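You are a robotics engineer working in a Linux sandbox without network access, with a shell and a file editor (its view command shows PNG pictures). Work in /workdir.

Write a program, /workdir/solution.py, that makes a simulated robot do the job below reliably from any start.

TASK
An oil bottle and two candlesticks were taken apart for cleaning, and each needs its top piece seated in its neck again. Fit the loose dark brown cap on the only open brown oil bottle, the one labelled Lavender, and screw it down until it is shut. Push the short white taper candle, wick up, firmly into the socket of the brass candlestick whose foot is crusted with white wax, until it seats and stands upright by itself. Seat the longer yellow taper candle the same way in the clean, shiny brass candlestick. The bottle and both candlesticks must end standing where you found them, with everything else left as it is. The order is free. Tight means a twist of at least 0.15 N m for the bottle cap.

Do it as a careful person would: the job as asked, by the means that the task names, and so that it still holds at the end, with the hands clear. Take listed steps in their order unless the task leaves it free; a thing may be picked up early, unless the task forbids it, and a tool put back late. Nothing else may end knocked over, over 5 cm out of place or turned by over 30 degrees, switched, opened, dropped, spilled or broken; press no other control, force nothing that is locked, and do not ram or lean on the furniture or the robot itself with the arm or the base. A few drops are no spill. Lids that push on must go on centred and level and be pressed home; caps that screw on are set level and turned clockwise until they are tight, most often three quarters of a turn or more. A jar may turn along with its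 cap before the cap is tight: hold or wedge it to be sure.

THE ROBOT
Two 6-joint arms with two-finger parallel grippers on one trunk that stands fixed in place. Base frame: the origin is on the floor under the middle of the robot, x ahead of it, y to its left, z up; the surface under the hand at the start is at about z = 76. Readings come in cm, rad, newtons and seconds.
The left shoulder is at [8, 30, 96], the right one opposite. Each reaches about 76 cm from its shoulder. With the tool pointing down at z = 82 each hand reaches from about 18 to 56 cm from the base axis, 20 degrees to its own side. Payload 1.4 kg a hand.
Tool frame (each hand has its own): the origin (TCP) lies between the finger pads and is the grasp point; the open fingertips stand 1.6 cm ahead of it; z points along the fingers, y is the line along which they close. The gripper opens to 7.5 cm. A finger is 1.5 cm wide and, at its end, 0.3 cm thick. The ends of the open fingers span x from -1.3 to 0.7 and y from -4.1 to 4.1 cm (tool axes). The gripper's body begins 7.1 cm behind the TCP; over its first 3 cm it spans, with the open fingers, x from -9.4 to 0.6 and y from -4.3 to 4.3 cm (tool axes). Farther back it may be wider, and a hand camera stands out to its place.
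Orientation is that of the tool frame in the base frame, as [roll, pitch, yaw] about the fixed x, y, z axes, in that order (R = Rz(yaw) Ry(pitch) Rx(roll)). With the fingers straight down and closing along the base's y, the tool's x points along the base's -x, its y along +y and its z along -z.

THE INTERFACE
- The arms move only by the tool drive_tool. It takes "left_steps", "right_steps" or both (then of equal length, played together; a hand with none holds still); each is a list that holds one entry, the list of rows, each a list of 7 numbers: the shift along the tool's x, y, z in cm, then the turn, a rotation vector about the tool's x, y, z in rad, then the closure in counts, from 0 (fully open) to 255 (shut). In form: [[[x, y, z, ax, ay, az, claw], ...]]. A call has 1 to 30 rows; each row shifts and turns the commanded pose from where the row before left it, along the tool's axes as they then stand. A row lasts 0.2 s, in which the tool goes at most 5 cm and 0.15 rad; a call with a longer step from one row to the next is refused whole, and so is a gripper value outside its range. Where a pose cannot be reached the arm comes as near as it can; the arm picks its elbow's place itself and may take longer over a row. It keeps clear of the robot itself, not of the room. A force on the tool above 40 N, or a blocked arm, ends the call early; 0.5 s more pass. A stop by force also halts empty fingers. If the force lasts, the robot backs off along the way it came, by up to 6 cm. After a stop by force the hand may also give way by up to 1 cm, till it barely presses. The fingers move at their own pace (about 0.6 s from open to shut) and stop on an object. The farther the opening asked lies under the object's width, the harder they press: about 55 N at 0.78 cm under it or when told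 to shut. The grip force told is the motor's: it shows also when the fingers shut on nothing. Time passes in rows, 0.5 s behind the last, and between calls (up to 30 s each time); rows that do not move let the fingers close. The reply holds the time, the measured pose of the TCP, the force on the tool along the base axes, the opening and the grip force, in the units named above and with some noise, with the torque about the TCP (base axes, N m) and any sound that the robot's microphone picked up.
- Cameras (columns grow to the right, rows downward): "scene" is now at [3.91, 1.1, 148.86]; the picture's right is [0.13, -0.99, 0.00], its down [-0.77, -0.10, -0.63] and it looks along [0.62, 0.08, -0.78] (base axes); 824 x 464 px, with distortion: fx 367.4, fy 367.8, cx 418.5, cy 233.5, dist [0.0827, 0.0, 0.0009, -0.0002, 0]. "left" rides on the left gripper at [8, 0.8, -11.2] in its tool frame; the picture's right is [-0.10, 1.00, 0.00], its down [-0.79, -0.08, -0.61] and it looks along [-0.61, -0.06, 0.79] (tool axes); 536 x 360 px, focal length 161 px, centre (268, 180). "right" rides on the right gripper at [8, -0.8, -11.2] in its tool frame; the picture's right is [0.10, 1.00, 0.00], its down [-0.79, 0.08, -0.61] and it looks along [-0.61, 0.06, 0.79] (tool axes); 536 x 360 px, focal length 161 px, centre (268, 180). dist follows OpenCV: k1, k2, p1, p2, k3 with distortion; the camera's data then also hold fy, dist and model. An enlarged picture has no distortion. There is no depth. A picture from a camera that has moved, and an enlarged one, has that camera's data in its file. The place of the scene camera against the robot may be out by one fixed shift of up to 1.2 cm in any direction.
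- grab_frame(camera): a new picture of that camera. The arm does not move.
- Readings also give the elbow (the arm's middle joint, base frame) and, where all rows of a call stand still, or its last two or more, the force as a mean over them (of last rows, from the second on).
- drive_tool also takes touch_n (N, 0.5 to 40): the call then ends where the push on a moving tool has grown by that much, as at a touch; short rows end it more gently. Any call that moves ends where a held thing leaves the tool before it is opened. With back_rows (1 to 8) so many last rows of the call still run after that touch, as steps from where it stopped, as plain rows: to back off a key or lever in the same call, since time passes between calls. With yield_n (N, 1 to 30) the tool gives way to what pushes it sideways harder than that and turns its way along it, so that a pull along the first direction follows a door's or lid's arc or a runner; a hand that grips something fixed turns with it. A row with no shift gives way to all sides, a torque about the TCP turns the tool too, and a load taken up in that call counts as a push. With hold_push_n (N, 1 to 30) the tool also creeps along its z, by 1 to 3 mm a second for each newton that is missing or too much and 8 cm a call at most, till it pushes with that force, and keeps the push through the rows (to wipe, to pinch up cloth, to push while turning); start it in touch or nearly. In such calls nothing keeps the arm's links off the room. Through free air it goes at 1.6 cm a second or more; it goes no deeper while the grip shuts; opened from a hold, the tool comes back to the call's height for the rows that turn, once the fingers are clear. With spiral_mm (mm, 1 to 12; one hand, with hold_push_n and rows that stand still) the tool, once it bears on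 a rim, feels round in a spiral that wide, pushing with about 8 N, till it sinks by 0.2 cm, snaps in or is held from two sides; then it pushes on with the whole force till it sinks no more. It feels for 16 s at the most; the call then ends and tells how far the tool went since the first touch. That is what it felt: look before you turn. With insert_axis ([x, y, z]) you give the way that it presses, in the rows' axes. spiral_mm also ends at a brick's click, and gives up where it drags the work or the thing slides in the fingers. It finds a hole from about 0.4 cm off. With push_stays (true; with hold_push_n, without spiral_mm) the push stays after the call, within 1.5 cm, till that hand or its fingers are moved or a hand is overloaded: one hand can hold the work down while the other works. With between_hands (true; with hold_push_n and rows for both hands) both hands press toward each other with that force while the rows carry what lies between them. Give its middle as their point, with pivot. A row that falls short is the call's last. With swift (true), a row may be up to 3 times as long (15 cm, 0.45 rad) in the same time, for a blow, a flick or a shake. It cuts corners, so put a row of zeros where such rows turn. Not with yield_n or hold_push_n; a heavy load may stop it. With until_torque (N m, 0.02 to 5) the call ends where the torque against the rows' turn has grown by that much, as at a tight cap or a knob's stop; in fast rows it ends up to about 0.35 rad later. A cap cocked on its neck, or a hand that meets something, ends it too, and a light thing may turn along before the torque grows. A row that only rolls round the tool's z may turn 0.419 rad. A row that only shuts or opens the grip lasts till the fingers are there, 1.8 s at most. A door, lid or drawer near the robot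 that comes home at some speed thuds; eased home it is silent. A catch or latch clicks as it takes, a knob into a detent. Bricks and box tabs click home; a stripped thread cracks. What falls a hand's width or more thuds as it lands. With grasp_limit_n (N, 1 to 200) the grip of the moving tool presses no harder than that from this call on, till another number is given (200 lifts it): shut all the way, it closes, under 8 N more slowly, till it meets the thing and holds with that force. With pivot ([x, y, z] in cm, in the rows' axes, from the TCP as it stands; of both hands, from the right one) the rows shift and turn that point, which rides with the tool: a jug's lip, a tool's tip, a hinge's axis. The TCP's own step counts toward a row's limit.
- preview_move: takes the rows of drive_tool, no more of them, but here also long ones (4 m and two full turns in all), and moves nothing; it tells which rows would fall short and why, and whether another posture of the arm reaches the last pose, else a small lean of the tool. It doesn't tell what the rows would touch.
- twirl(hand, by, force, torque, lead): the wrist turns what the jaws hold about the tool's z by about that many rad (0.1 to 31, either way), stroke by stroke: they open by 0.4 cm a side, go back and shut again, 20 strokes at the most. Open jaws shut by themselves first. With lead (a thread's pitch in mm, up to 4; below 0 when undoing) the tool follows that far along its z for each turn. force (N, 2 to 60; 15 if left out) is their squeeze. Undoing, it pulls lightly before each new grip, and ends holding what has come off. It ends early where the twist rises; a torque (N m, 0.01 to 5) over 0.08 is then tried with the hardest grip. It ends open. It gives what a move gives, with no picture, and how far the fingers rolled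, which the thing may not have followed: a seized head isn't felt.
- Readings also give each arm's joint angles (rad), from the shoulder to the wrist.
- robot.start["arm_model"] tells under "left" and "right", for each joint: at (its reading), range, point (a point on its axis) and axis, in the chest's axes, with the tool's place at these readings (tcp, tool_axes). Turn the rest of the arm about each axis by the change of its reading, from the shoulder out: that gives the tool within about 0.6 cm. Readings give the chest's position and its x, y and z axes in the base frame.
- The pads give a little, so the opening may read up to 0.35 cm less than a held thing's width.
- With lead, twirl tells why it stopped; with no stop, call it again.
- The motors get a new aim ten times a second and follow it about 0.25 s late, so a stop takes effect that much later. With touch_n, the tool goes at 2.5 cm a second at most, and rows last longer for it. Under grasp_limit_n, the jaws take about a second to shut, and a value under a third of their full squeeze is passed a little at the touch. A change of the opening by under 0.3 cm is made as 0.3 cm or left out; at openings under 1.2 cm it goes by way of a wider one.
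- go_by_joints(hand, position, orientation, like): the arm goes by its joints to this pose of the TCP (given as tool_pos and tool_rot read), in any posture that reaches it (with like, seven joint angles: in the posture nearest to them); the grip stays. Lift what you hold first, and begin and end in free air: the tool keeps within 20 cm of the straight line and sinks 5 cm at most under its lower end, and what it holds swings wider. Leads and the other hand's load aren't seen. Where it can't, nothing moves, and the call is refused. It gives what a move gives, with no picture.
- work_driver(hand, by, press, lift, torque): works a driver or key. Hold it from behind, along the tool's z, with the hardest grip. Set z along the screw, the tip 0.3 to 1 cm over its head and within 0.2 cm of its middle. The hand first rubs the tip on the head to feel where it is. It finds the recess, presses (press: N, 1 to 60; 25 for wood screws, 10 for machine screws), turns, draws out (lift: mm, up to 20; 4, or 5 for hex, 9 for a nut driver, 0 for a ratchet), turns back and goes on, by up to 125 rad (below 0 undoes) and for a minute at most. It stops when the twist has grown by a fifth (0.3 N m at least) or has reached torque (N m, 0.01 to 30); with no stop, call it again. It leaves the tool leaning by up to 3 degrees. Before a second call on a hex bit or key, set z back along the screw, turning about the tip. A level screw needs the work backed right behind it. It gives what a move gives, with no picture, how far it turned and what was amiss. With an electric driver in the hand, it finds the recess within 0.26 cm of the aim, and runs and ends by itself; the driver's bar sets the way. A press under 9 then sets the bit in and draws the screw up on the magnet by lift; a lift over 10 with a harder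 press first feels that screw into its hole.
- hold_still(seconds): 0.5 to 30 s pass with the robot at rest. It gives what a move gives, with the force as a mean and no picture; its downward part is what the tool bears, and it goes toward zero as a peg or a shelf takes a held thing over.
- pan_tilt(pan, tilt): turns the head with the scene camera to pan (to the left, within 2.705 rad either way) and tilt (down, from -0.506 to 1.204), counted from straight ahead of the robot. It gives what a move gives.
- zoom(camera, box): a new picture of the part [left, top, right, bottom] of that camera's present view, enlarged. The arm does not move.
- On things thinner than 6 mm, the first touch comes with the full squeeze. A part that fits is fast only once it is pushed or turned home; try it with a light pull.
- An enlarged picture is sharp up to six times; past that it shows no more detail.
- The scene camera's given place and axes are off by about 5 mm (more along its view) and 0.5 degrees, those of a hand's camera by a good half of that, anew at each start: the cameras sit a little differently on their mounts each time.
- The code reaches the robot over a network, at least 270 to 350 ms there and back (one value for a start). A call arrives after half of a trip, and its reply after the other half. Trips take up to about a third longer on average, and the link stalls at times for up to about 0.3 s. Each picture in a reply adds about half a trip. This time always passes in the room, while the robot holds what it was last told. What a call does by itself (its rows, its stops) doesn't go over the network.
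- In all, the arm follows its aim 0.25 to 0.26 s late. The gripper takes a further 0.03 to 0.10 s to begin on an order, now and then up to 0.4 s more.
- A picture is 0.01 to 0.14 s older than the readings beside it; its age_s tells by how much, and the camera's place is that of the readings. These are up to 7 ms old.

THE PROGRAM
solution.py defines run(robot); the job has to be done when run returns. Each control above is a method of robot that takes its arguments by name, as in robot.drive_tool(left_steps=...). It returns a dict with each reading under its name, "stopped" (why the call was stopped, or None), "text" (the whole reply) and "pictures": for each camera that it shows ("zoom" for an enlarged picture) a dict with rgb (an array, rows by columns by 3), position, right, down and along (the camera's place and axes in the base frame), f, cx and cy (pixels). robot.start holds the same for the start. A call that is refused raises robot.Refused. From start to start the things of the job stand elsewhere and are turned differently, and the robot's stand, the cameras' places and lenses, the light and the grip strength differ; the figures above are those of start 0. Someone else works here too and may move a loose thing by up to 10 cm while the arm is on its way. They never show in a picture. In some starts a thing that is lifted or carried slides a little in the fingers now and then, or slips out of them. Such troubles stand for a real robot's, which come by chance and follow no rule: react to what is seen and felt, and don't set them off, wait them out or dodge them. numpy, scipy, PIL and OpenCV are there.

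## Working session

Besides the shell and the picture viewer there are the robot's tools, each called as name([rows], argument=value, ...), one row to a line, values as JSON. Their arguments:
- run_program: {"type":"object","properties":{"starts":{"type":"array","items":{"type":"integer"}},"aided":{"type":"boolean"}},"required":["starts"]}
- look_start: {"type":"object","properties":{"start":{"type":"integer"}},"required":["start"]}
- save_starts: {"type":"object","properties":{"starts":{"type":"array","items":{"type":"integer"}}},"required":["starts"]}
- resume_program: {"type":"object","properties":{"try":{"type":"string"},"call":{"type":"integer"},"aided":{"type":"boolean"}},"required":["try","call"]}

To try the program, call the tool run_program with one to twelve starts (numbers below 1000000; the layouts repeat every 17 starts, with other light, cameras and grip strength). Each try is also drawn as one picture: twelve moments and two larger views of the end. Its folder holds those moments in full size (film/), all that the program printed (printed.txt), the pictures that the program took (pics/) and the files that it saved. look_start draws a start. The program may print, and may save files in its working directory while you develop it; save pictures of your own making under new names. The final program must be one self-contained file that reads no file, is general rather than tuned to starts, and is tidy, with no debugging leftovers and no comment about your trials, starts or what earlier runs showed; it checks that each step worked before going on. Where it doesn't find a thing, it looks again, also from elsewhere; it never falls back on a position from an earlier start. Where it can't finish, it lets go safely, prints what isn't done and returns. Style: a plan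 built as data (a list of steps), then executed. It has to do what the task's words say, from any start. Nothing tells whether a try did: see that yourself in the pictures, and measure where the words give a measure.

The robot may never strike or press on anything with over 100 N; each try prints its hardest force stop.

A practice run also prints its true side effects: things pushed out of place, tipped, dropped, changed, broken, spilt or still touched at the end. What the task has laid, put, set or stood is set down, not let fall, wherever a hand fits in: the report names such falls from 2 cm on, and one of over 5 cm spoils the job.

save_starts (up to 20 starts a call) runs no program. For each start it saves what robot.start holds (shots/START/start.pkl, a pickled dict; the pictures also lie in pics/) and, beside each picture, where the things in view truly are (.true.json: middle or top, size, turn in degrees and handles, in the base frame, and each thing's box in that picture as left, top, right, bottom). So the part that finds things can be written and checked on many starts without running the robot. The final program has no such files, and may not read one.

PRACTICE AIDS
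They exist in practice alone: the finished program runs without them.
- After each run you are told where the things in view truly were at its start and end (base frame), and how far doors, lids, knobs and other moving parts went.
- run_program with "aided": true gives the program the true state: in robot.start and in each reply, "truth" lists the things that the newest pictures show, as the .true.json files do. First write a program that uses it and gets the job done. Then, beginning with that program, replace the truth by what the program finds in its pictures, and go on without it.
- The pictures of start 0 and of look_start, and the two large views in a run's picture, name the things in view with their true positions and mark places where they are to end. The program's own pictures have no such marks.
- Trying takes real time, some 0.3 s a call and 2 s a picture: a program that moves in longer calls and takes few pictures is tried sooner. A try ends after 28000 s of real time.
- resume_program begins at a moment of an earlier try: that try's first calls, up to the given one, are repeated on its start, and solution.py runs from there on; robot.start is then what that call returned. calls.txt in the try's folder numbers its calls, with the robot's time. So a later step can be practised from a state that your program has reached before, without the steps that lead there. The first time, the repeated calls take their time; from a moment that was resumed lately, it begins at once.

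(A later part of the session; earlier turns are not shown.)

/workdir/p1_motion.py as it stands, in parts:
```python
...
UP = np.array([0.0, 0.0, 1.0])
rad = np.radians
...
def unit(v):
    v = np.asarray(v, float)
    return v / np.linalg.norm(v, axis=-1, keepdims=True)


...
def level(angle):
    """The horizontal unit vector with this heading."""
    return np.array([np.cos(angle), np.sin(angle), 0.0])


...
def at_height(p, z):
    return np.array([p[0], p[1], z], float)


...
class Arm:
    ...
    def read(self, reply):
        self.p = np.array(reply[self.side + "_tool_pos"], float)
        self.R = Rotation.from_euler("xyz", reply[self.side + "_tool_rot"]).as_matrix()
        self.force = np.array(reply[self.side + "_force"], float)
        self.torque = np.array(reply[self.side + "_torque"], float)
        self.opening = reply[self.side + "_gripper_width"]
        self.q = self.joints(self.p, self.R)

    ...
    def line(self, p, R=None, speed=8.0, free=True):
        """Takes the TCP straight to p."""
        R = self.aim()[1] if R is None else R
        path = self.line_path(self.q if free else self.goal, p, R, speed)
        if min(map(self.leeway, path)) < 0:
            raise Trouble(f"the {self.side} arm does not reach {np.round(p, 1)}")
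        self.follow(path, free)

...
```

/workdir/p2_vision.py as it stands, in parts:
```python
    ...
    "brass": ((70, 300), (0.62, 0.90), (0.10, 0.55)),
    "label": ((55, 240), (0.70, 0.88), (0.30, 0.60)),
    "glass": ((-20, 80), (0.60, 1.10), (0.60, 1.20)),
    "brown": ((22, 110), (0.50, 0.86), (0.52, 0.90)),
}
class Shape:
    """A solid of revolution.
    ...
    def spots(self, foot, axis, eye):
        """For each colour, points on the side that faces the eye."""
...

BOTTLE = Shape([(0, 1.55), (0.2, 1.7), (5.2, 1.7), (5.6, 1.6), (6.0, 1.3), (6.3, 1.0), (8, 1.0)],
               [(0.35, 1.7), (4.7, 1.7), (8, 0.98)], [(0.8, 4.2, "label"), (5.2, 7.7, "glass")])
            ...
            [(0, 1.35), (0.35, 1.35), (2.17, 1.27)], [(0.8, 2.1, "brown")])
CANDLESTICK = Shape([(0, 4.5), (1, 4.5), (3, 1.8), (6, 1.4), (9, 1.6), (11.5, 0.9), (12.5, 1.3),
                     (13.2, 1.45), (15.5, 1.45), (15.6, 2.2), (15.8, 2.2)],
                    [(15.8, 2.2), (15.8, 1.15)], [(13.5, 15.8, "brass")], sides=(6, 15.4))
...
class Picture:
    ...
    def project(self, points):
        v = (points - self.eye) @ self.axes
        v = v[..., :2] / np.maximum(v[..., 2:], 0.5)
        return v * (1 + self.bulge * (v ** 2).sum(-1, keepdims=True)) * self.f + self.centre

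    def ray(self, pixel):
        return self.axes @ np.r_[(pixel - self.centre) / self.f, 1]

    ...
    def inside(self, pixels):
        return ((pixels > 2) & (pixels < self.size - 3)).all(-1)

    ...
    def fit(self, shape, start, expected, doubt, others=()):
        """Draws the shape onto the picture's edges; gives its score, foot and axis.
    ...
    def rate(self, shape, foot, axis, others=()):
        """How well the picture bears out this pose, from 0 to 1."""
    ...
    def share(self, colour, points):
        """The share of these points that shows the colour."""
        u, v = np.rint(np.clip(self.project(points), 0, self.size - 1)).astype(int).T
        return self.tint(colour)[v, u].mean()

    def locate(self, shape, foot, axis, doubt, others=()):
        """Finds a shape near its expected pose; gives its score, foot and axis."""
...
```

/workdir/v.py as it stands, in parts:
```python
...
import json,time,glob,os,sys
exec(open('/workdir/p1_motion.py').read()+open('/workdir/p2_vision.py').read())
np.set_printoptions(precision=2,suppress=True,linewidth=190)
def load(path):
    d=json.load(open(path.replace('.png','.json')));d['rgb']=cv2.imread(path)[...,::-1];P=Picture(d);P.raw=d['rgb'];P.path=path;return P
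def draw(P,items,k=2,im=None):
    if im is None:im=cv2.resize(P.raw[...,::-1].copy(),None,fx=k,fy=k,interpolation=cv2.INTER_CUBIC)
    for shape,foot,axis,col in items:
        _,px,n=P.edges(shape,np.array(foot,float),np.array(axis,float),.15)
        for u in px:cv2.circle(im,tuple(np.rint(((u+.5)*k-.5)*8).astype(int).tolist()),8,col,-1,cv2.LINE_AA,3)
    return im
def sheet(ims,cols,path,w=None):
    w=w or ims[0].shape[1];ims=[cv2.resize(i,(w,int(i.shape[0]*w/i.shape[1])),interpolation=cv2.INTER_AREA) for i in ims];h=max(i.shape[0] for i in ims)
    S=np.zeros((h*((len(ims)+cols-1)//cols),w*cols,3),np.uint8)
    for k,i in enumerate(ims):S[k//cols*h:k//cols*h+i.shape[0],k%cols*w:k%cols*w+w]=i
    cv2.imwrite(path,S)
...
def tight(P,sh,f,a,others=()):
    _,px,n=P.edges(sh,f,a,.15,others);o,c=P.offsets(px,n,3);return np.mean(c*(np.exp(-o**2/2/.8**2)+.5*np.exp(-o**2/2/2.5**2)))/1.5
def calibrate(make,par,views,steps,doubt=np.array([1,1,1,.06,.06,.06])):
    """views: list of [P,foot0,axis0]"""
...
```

View /workdir/view/mb.png

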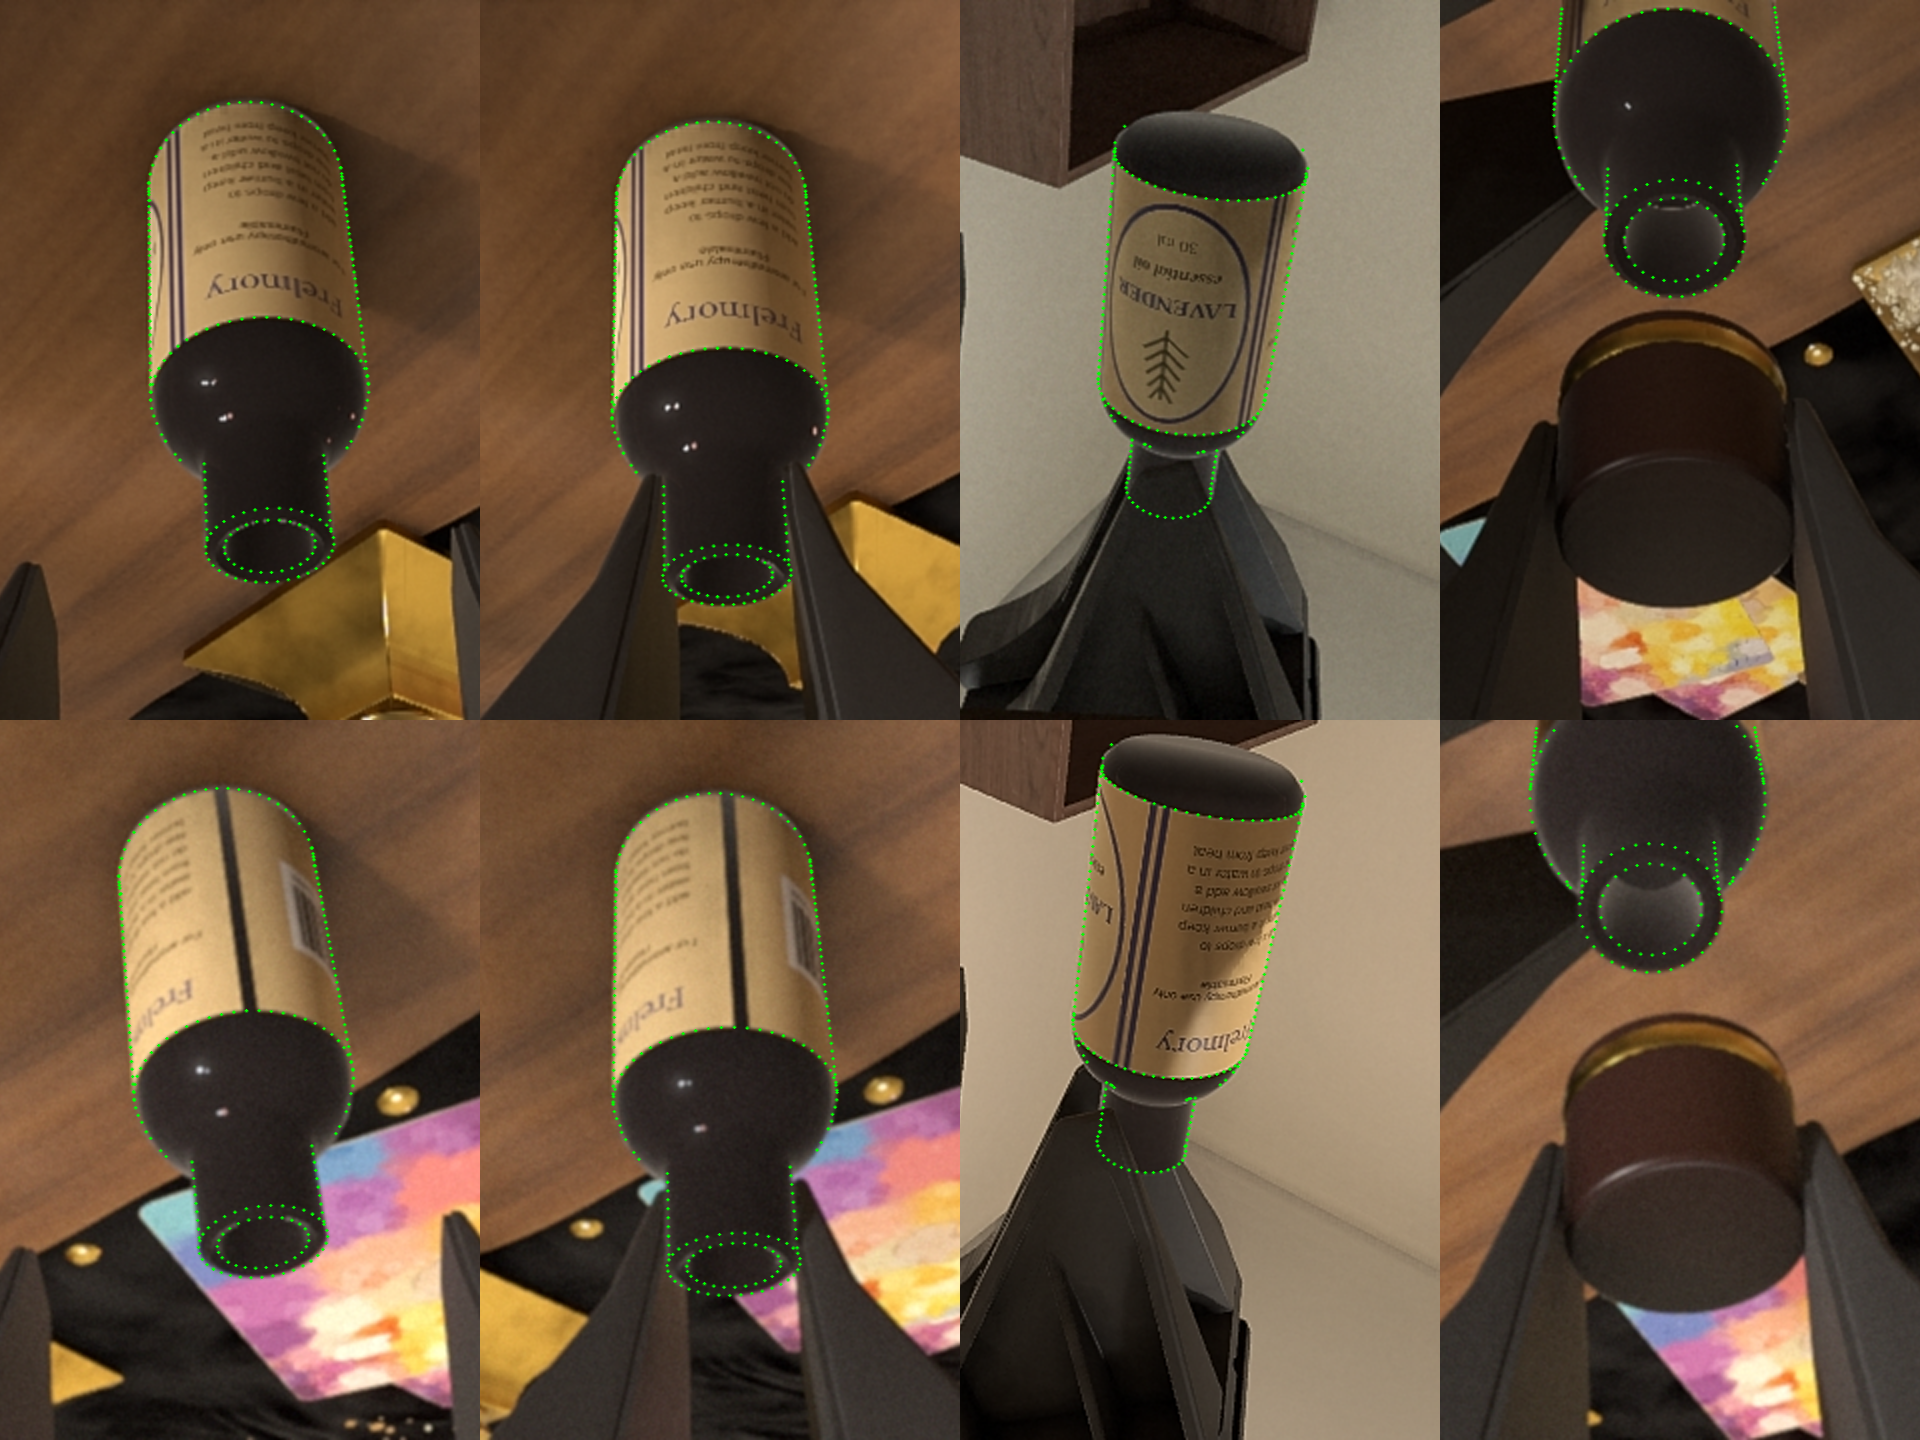

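View /workdir/view/mc.png

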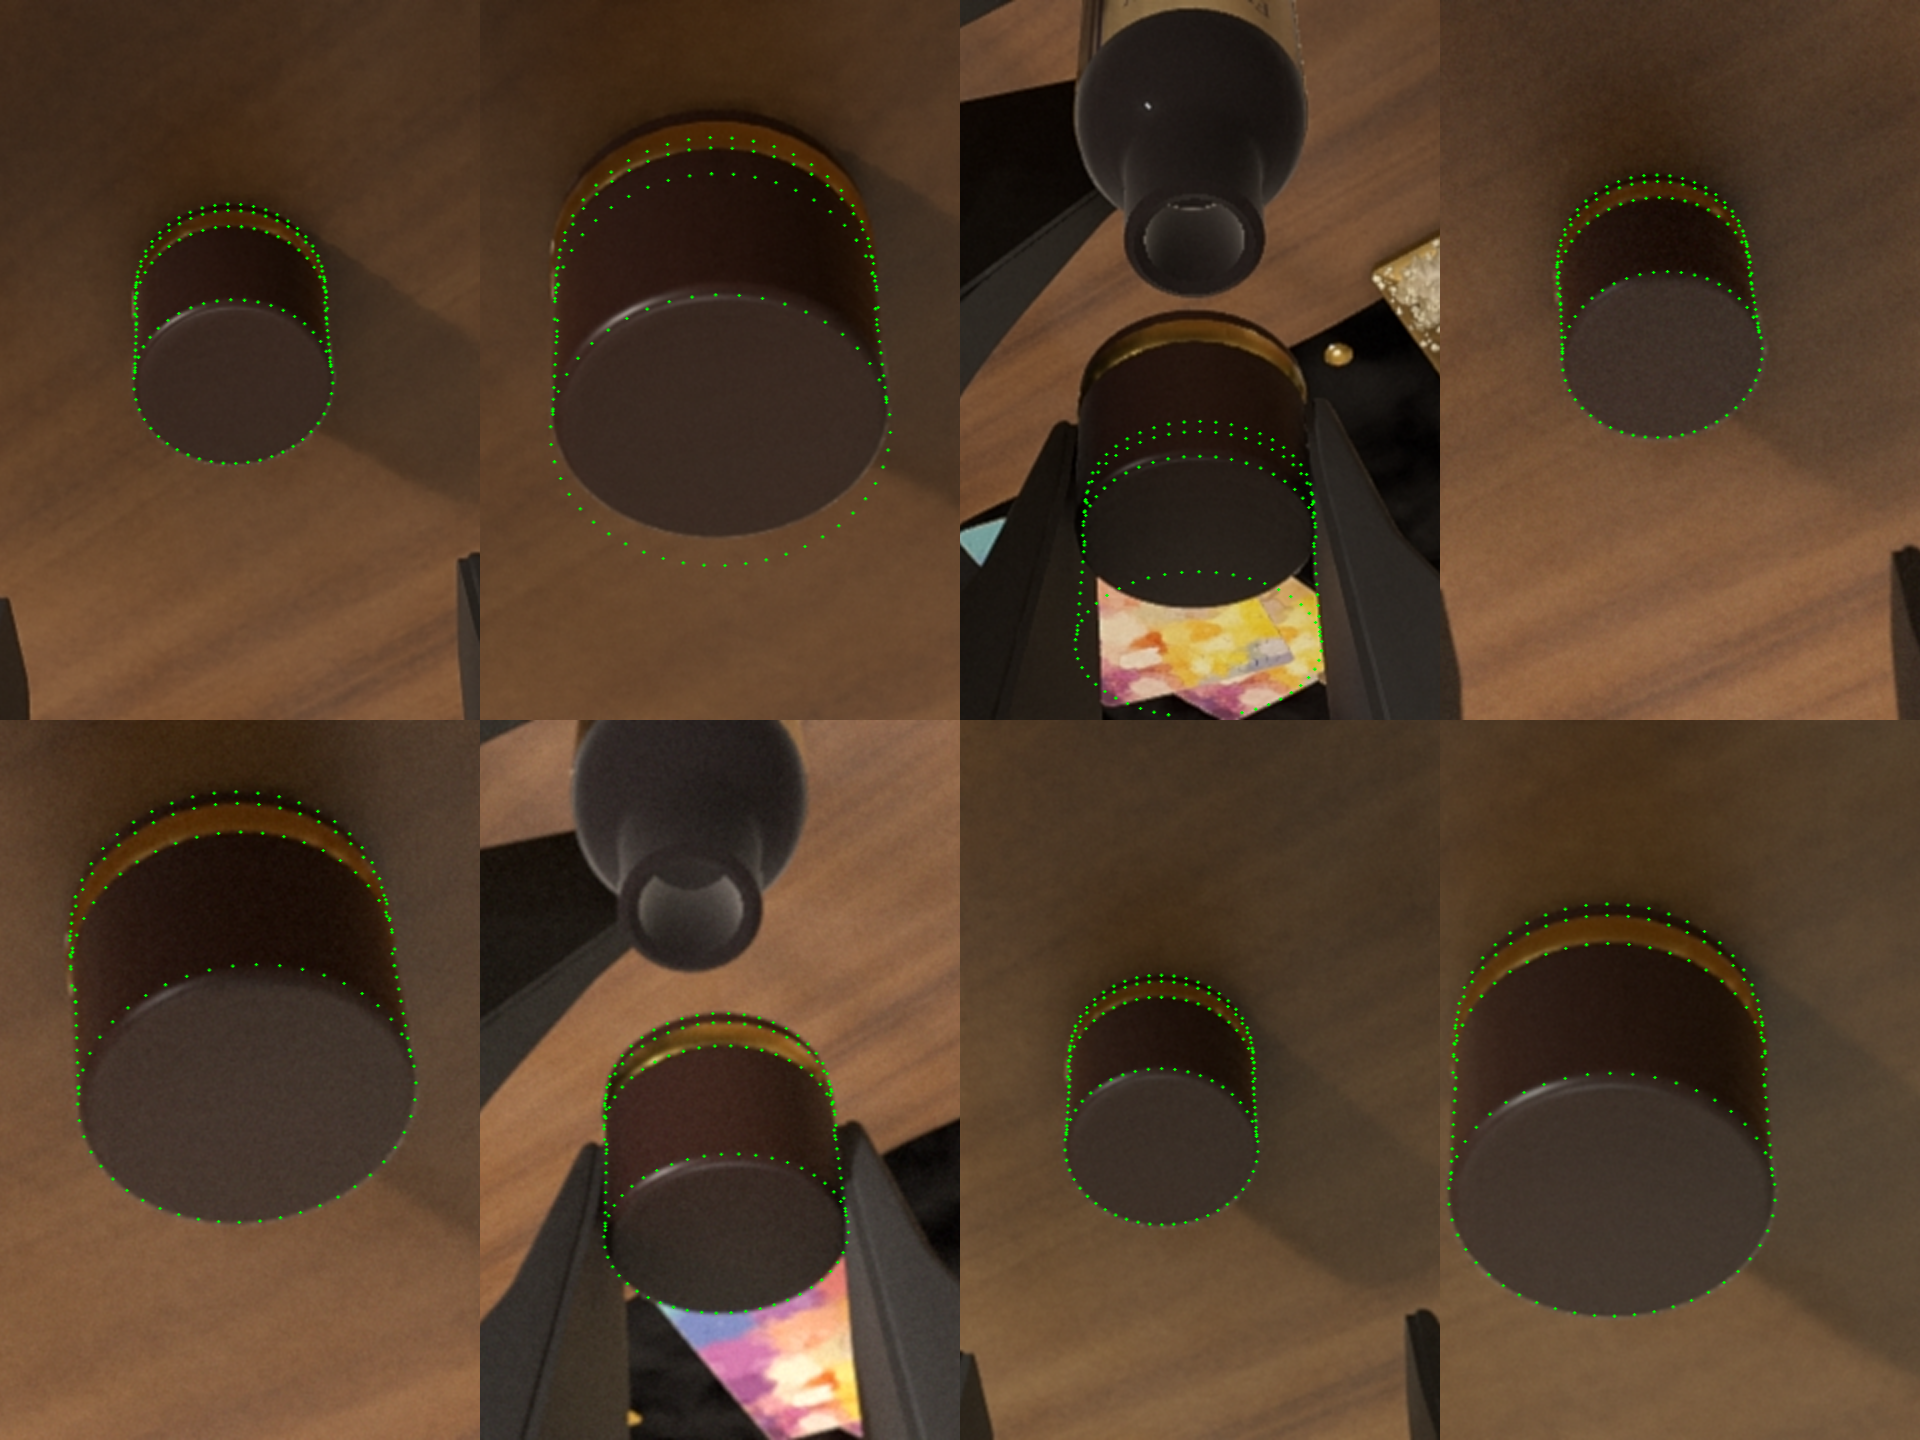

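```bash
cd /workdir && python3 - <<'EOF'
import re
s=open('p2_vision.py').read()
a=s.index('BOTTLE = Shape');b=s.index('CANDLESTICK = Shape')
s=s[:a]+'''BOTTLE = Shape([(0, 1.5), (0.25, 1.7), (5.3, 1.7), (5.6, 1.57), (5.9, 1.4), (6.15, 1.1),
                (6.35, 0.91), (8, 0.92)],
               [(0.47, 1.7), (5.23, 1.7), (8, 0.93), (8, 0.66)],
               [(0.9, 4.8, "label"), (5.5, 7.7, "glass")])
CAP = Shape([(0, 1.34), (0.55, 1.35), (0.58, 1.32), (2.2, 1.32)],
            [(0, 1.34), (0.17, 1.35), (0.55, 1.35), (2.15, 1.33)],
            [(0.3, 0.42, "amber"), (0.8, 1.9, "brown")])
'''+s[b:]
s=s.replace('''    "brown": (''','''    "amber": ((45, 300), (0.40, 0.82), (-0.10, 0.38)),
    "brown": (''')
open('p2_vision.py','w').write(s)
s=open('a.py').read();open('views1.py','w').write(s[:s.index('def bottle')])
EOF
cat > a.py <<'EOF'
from views1 import *
def cols(P,sh,f,a):
    o=''
    for c,pts in sh.spots(f,a,P.eye):
        u=P.project(pts);u=u[P.inside(u)].round().astype(int)
        if len(u):m=np.median(P.rgb[u[:,1],u[:,0]]+1,0);o+=f' {c} {m[0]:.0f} {m[1]/m[0]:.2f} {m[2]/m[0]:.2f} s{P.share(c,pts):.2f}'
    return o
for sh,V in ((CAP,VC),(BOTTLE,VB)):
  for P,f0,a0 in V:
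    s,f,a=P.locate(sh,f0,a0,np.array([1,1,1,.06,.06,.06]));print(P.path[5:24],round(s,2),f-f0,cols(P,sh,f,a))
EOF
python3 a.py
```

```text
018_start10/pics/04 0.6 [-0.11  0.1  -0.14]  amber 73 0.62 0.14 s1.00 brown 36 0.53 0.35 s0.00
018_start10/pics/04 0.61 [-0.12  0.11 -0.07]  amber 73 0.53 0.10 s1.00 brown 37 0.54 0.34 s0.00
018_start10/pics/06 0.52 [ 0.03  0.18 -0.04]  amber 82 0.63 0.17 s0.96 brown 34 0.58 0.42 s0.00
017_start2/pics/039 0.6 [-0.63 -0.05 -0.28]  amber 72 0.52 0.10 s1.00 brown 30 0.51 0.29 s0.00
017_start2/pics/043 0.59 [-0.43  0.23 -0.15]  amber 82 0.55 0.10 s1.00 brown 31 0.54 0.32 s0.00
017_start2/pics/064 0.55 [-0.25  0.35 -0.12]  amber 112 0.69 0.24 s1.00 brown 62 0.62 0.48 s0.16
017_start7/pics/042 0.6 [ 0.2  -0.83 -0.2 ]  amber 69 0.56 0.10 s1.00 brown 33 0.58 0.38 s0.00
017_start7/pics/046 0.64 [ 0.11 -0.81 -0.08]  amber 86 0.60 0.13 s1.00 brown 39 0.60 0.40 s0.04
017_start7/pics/063 0.59 [ 0.08 -0.64 -0.13]  amber 104 0.67 0.20 s1.00 brown 46 0.65 0.48 s0.20
018_start3/pics/045 0.6 [-0.38 -0.64  0.24]  amber 65 0.53 0.07 s1.00 brown 25 0.53 0.26 s0.00
018_start3/pics/048 0.62 [-0.48 -0.58  0.33]  amber 63 0.52 0.06 s1.00 brown 21 0.49 0.23 s0.00
018_start3/pics/066 0.52 [-0.32 -0.38  0.25]  amber 104 0.63 0.19 s1.00 brown 57 0.62 0.44 s0.01
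018_start10/pics/00 0.73 [-0.    0.55  0.14]  label 156 0.81 0.53 s0.94 glass 32 0.82 0.72 s1.00
018_start10/pics/01 0.75 [-0.01  0.19  0.19]  label 164 0.81 0.53 s0.93 glass 34 0.81 0.71 s1.00
018_start10/pics/02 0.6 [ 0.15 -0.01  0.22]  label 101 0.84 0.58 s0.47 glass 35 0.90 0.82 s1.00
018_start10/pics/06 0.7 [-0.33  0.35  0.11]  label 119 0.77 0.49 s1.00 glass 30 0.81 0.72 s1.00
017_start2/pics/007 0.67 [-0.88  0.28 -0.15]  label 200 0.83 0.57 s0.80 glass 43 0.82 0.78 s1.00
017_start2/pics/014 0.6 [-0.66  0.52 -0.02]  label 186 0.81 0.56 s0.88 glass 40 0.82 0.78 s1.00
017_start2/pics/026 0.69 [ 0.48 -0.26 -1.4 ]  label 114 0.74 0.46 s0.94 glass 43 0.83 0.73 s0.97
017_start2/pics/064 0.42 [-0.51 -0.08 -0.1 ]  glass 42 0.83 0.77 s1.00
017_start7/pics/007 0.62 [-0.06 -0.62  0.3 ]  label 166 0.88 0.61 s0.46 glass 35 0.87 0.80 s1.00
017_start7/pics/014 0.57 [-0.06 -0.4   0.33]  label 182 0.88 0.61 s0.46 glass 39 0.89 0.83 s1.00
017_start7/pics/028 0.47 [-1.38  0.66  1.84]  label 154 0.85 0.59 s0.54 glass 47 0.90 0.78 s0.91
017_start7/pics/063 0.58 [-0.04 -0.66  0.1 ]  label 168 0.87 0.59 s0.53 glass 34 0.90 0.84 s1.00
018_start3/pics/007 0.67 [-0.55 -0.43  0.58]  label 157 0.84 0.62 s0.51 glass 34 0.85 0.74 s1.00
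018_start3/pics/015 0.62 [-0.33 -0.41  0.57]  label 175 0.86 0.61 s0.45 glass 37 0.83 0.73 s1.00
018_start3/pics/028 0.66 [-0.47  0.31  0.33]  label 124 0.77 0.48 s0.84 glass 47 0.89 0.76 s0.91
018_start3/pics/066 0.68 [-0.19 -0.39  0.48]  label 204 0.84 0.55 s0.98 glass 39 0.86 0.75 s1.00
```

```bash
cd /workdir && python3 - <<'EOF'
s=open('p2_vision.py').read()
s=s.replace('"label": ((55, 240), (0.70, 0.88), (0.30, 0.60))','"label": ((55, 280), (0.70, 0.95), (0.36, 0.70))').replace('"brown": ((22, 110), (0.50, 0.86), (0.52, 0.90))','"brown": ((0, 85), (0.42, 0.82), (0.15, 0.80))')
open('p2_vision.py','w').write(s)
EOF
cat > a.py <<'EOF'
from v import *
ims=[]
def rect(P,foot,k=60,w=5,h0=-1,h1=17):
    # picture resampled on the vertical plane through the axis that faces the eye
    fr=unit(at_height(P.eye-foot,0));sd=np.cross(UP,fr)
    S,Hh=np.meshgrid(np.arange(-w*k,w*k)/k,np.arange(h1*k,h0*k,-1)/k)
    u=P.project(foot+S[...,None]*sd+Hh[...,None]*UP).astype(np.float32)
    im=cv2.remap(P.raw[...,::-1].copy(),u,None,cv2.INTER_CUBIC)
    for h in range(h0+1,h1):cv2.line(im,(0,(h1-h)*k),(25,(h1-h)*k),(0,255,0));cv2.putText(im,str(h),(28,(h1-h)*k+5),0,.5,(0,255,0))
    for s in range(-w+1,w):cv2.line(im,((w+s)*k,0),((w+s)*k,25),(0,255,0))
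    return im
P=load('runs/002_start0/pics/005_zoom.png');s,f,a=P.locate(CANDLESTICK,np.array([56,-8,76.]),UP,np.array([1,1,.01,.002,.002,.002]));print(s,f)
ims.append(rect(P,f,h1=19))
P=load('runs/018_start10/pics/075_zoom.png');ims.append(rect(P,np.array([56,17,76.]),h1=19))
for n in ('027','031'):
    P=load(f'runs/011_start0/pics/{n}_left.png');ims.append(rect(P,np.array([56,27,76.]),h0=6,h1=26))
sheet(ims,4,'view/m.png',480)
EOF
python3 a.py
```

```text
0.41154958398685104 [57.41 -7.28 76.  ]
```

View /workdir/view/m.png

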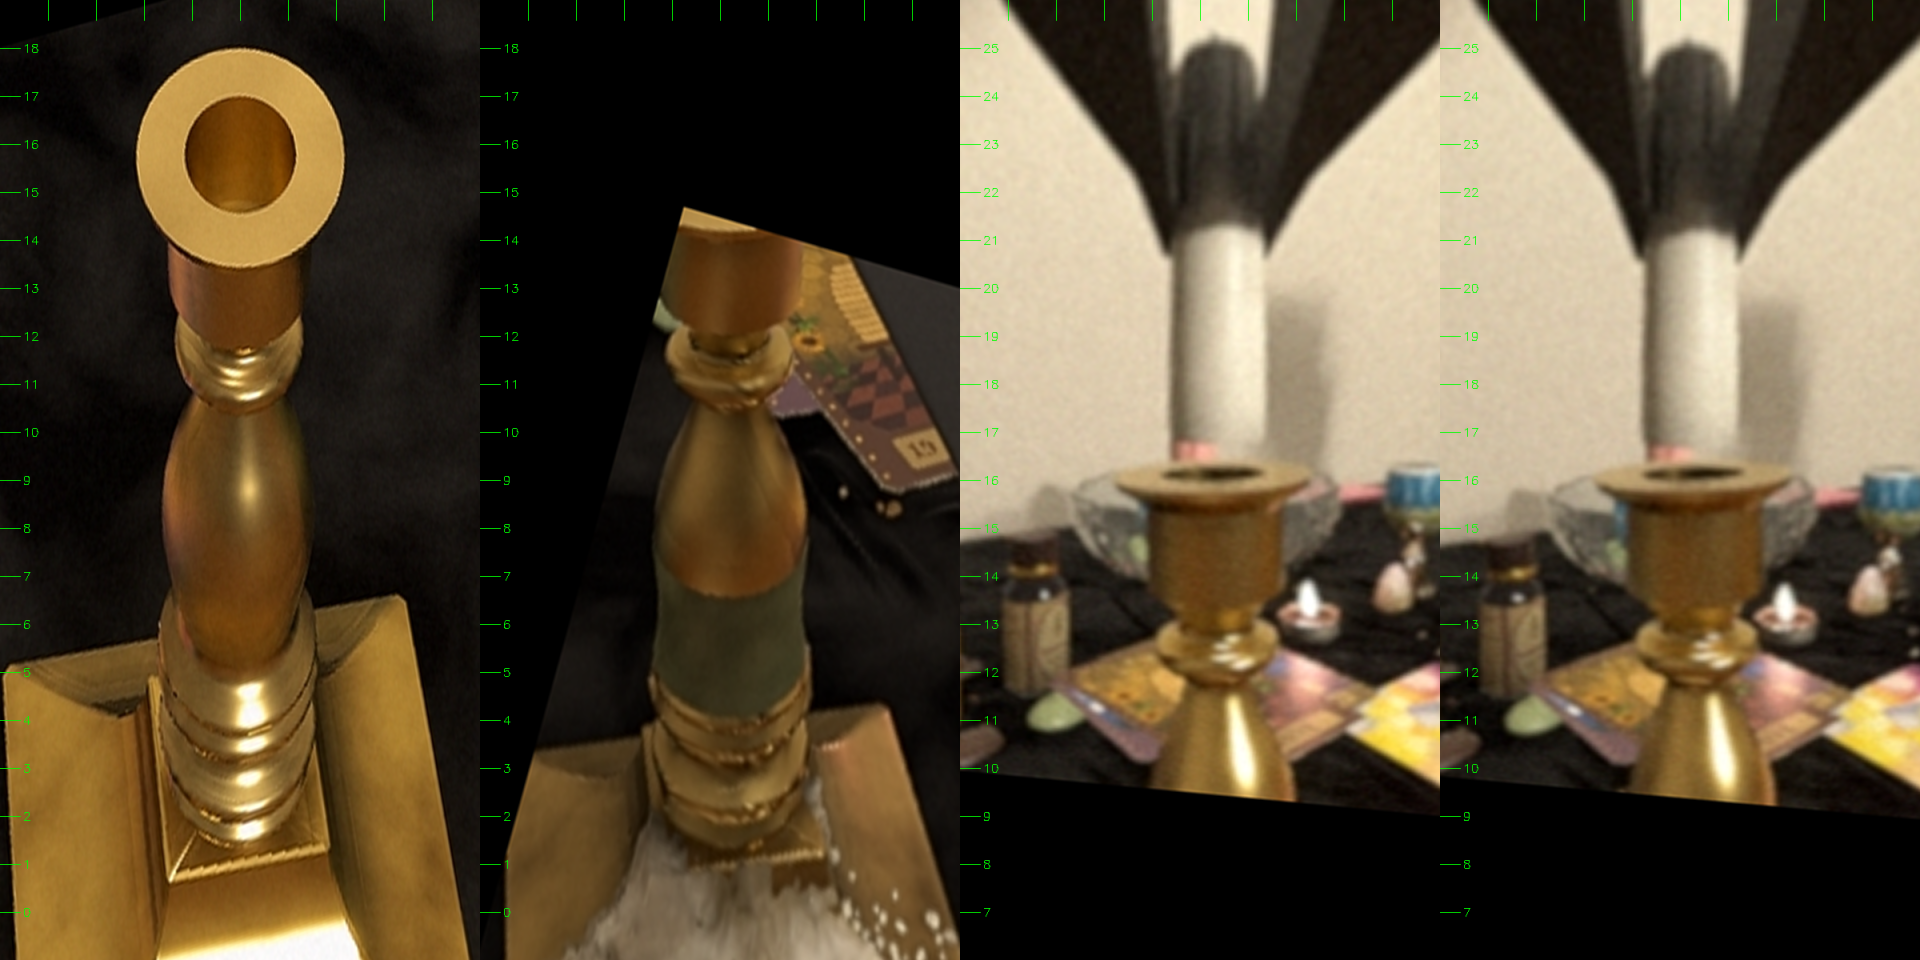

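```bash
cd /workdir && cat > a.py <<'EOF'
from v import *
ims=[];ax=np.array([-1.,0,0])
def mk(L,col):
    return lambda r0,r1,e0,e1,dl:Shape([(0,r0-e0),(.1,r0),(L+dl-.1,r1),(L+dl,r1-e1)],[(0.02,r0-e0),(L+dl-.02,r1-e1)],[(.5,L-.5,col)])
W=[[load('runs/002_start0/pics/001_zoom.png'),np.array([44.95,35,77]),ax],[load('runs/002_start0/pics/006_zoom.png'),np.array([44.95,35,77]),ax]]
for n in ('015','019'):
    P=load(f'runs/011_start0/pics/{n}_zoom.png');c=P.eye+P.ray(np.array([270,180.]))*(77-P.eye[2])/P.ray(np.array([270,180.]))[2];a=level(rad(85));W.append([P,c-4.25*a,a])
Y=[[load('runs/002_start0/pics/002_zoom.png'),np.array([45,-16,77.]),ax],[load('runs/002_start0/pics/008_zoom.png'),np.array([45,-16,77.]),ax]]
for V,L,col in ((W,8.5,'white'),(Y,13,'yellow')):
    par,poses=calibrate(mk(L,col),dict(r0=1.03,r1=.9,e0=.03,e1=.05,dl=0),V,dict(r0=.03,r1=.03,e0=.04,e1=.04),np.array([1,1,.5,.04,.04,.08]));sh=mk(L,col)(**par)
    for (P,f0,a0),(f,a) in zip(V,poses):
        s2=P.fit(sh,(f+L*a,-a),(f+L*a,-a),np.array([1,1,.5,.04,.04,.08]))
        print(round(P.rate(sh,f,a),2),round(tight(P,sh,f,a),2),'flipped',round(s2[0],2),round(tight(P,sh,*s2[1:]),2),f-f0,a);im=draw(P,[(sh,f,a,(0,0,255))]);w=im.shape[1]//2;ims.append(cv2.resize(im[:,w-260:w+260],(520,720)))
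sheet(ims,3,'view/m.png')
EOF
python3 a.py
```

```text
0.793 {'r0': 1.09, 'r1': 0.93, 'e0': 0.07, 'e1': 0.17, 'dl': 0}
0.812 {'r0': 1.075, 'r1': 0.93, 'e0': 0.07, 'e1': 0.17, 'dl': 0}
0.813 {'r0': 1.067, 'r1': 0.93, 'e0': 0.07, 'e1': 0.18, 'dl': 0}
0.92 0.88 flipped 0.6 0.58 [1.35 0.92 0.53] [-1.    0.01 -0.02]
0.86 0.83 flipped 0.61 0.58 [ 0.25  0.02 -0.03] [-1.   -0.02 -0.  ]
0.86 0.83 flipped 0.72 0.62 [-0.05  0.37 -0.17] [ 0.08  1.   -0.01]
0.61 0.71 flipped 0.43 0.47 [-0.06  0.27 -0.14] [0.08 1.   0.  ]
0.902 {'r0': 1.06, 'r1': 0.9, 'e0': 0.15, 'e1': 0.13, 'dl': 0}
0.913 {'r0': 1.075, 'r1': 0.9, 'e0': 0.09, 'e1': 0.15, 'dl': 0}
0.914 {'r0': 1.067, 'r1': 0.9, 'e0': 0.1, 'e1': 0.15, 'dl': 0}
0.89 0.87 flipped 0.73 0.62 [1.06 0.9  0.37] [-1.    0.   -0.02]
0.95 0.95 flipped 0.85 0.7 [0.25 0.04 0.45] [-1.    0.   -0.01]
```

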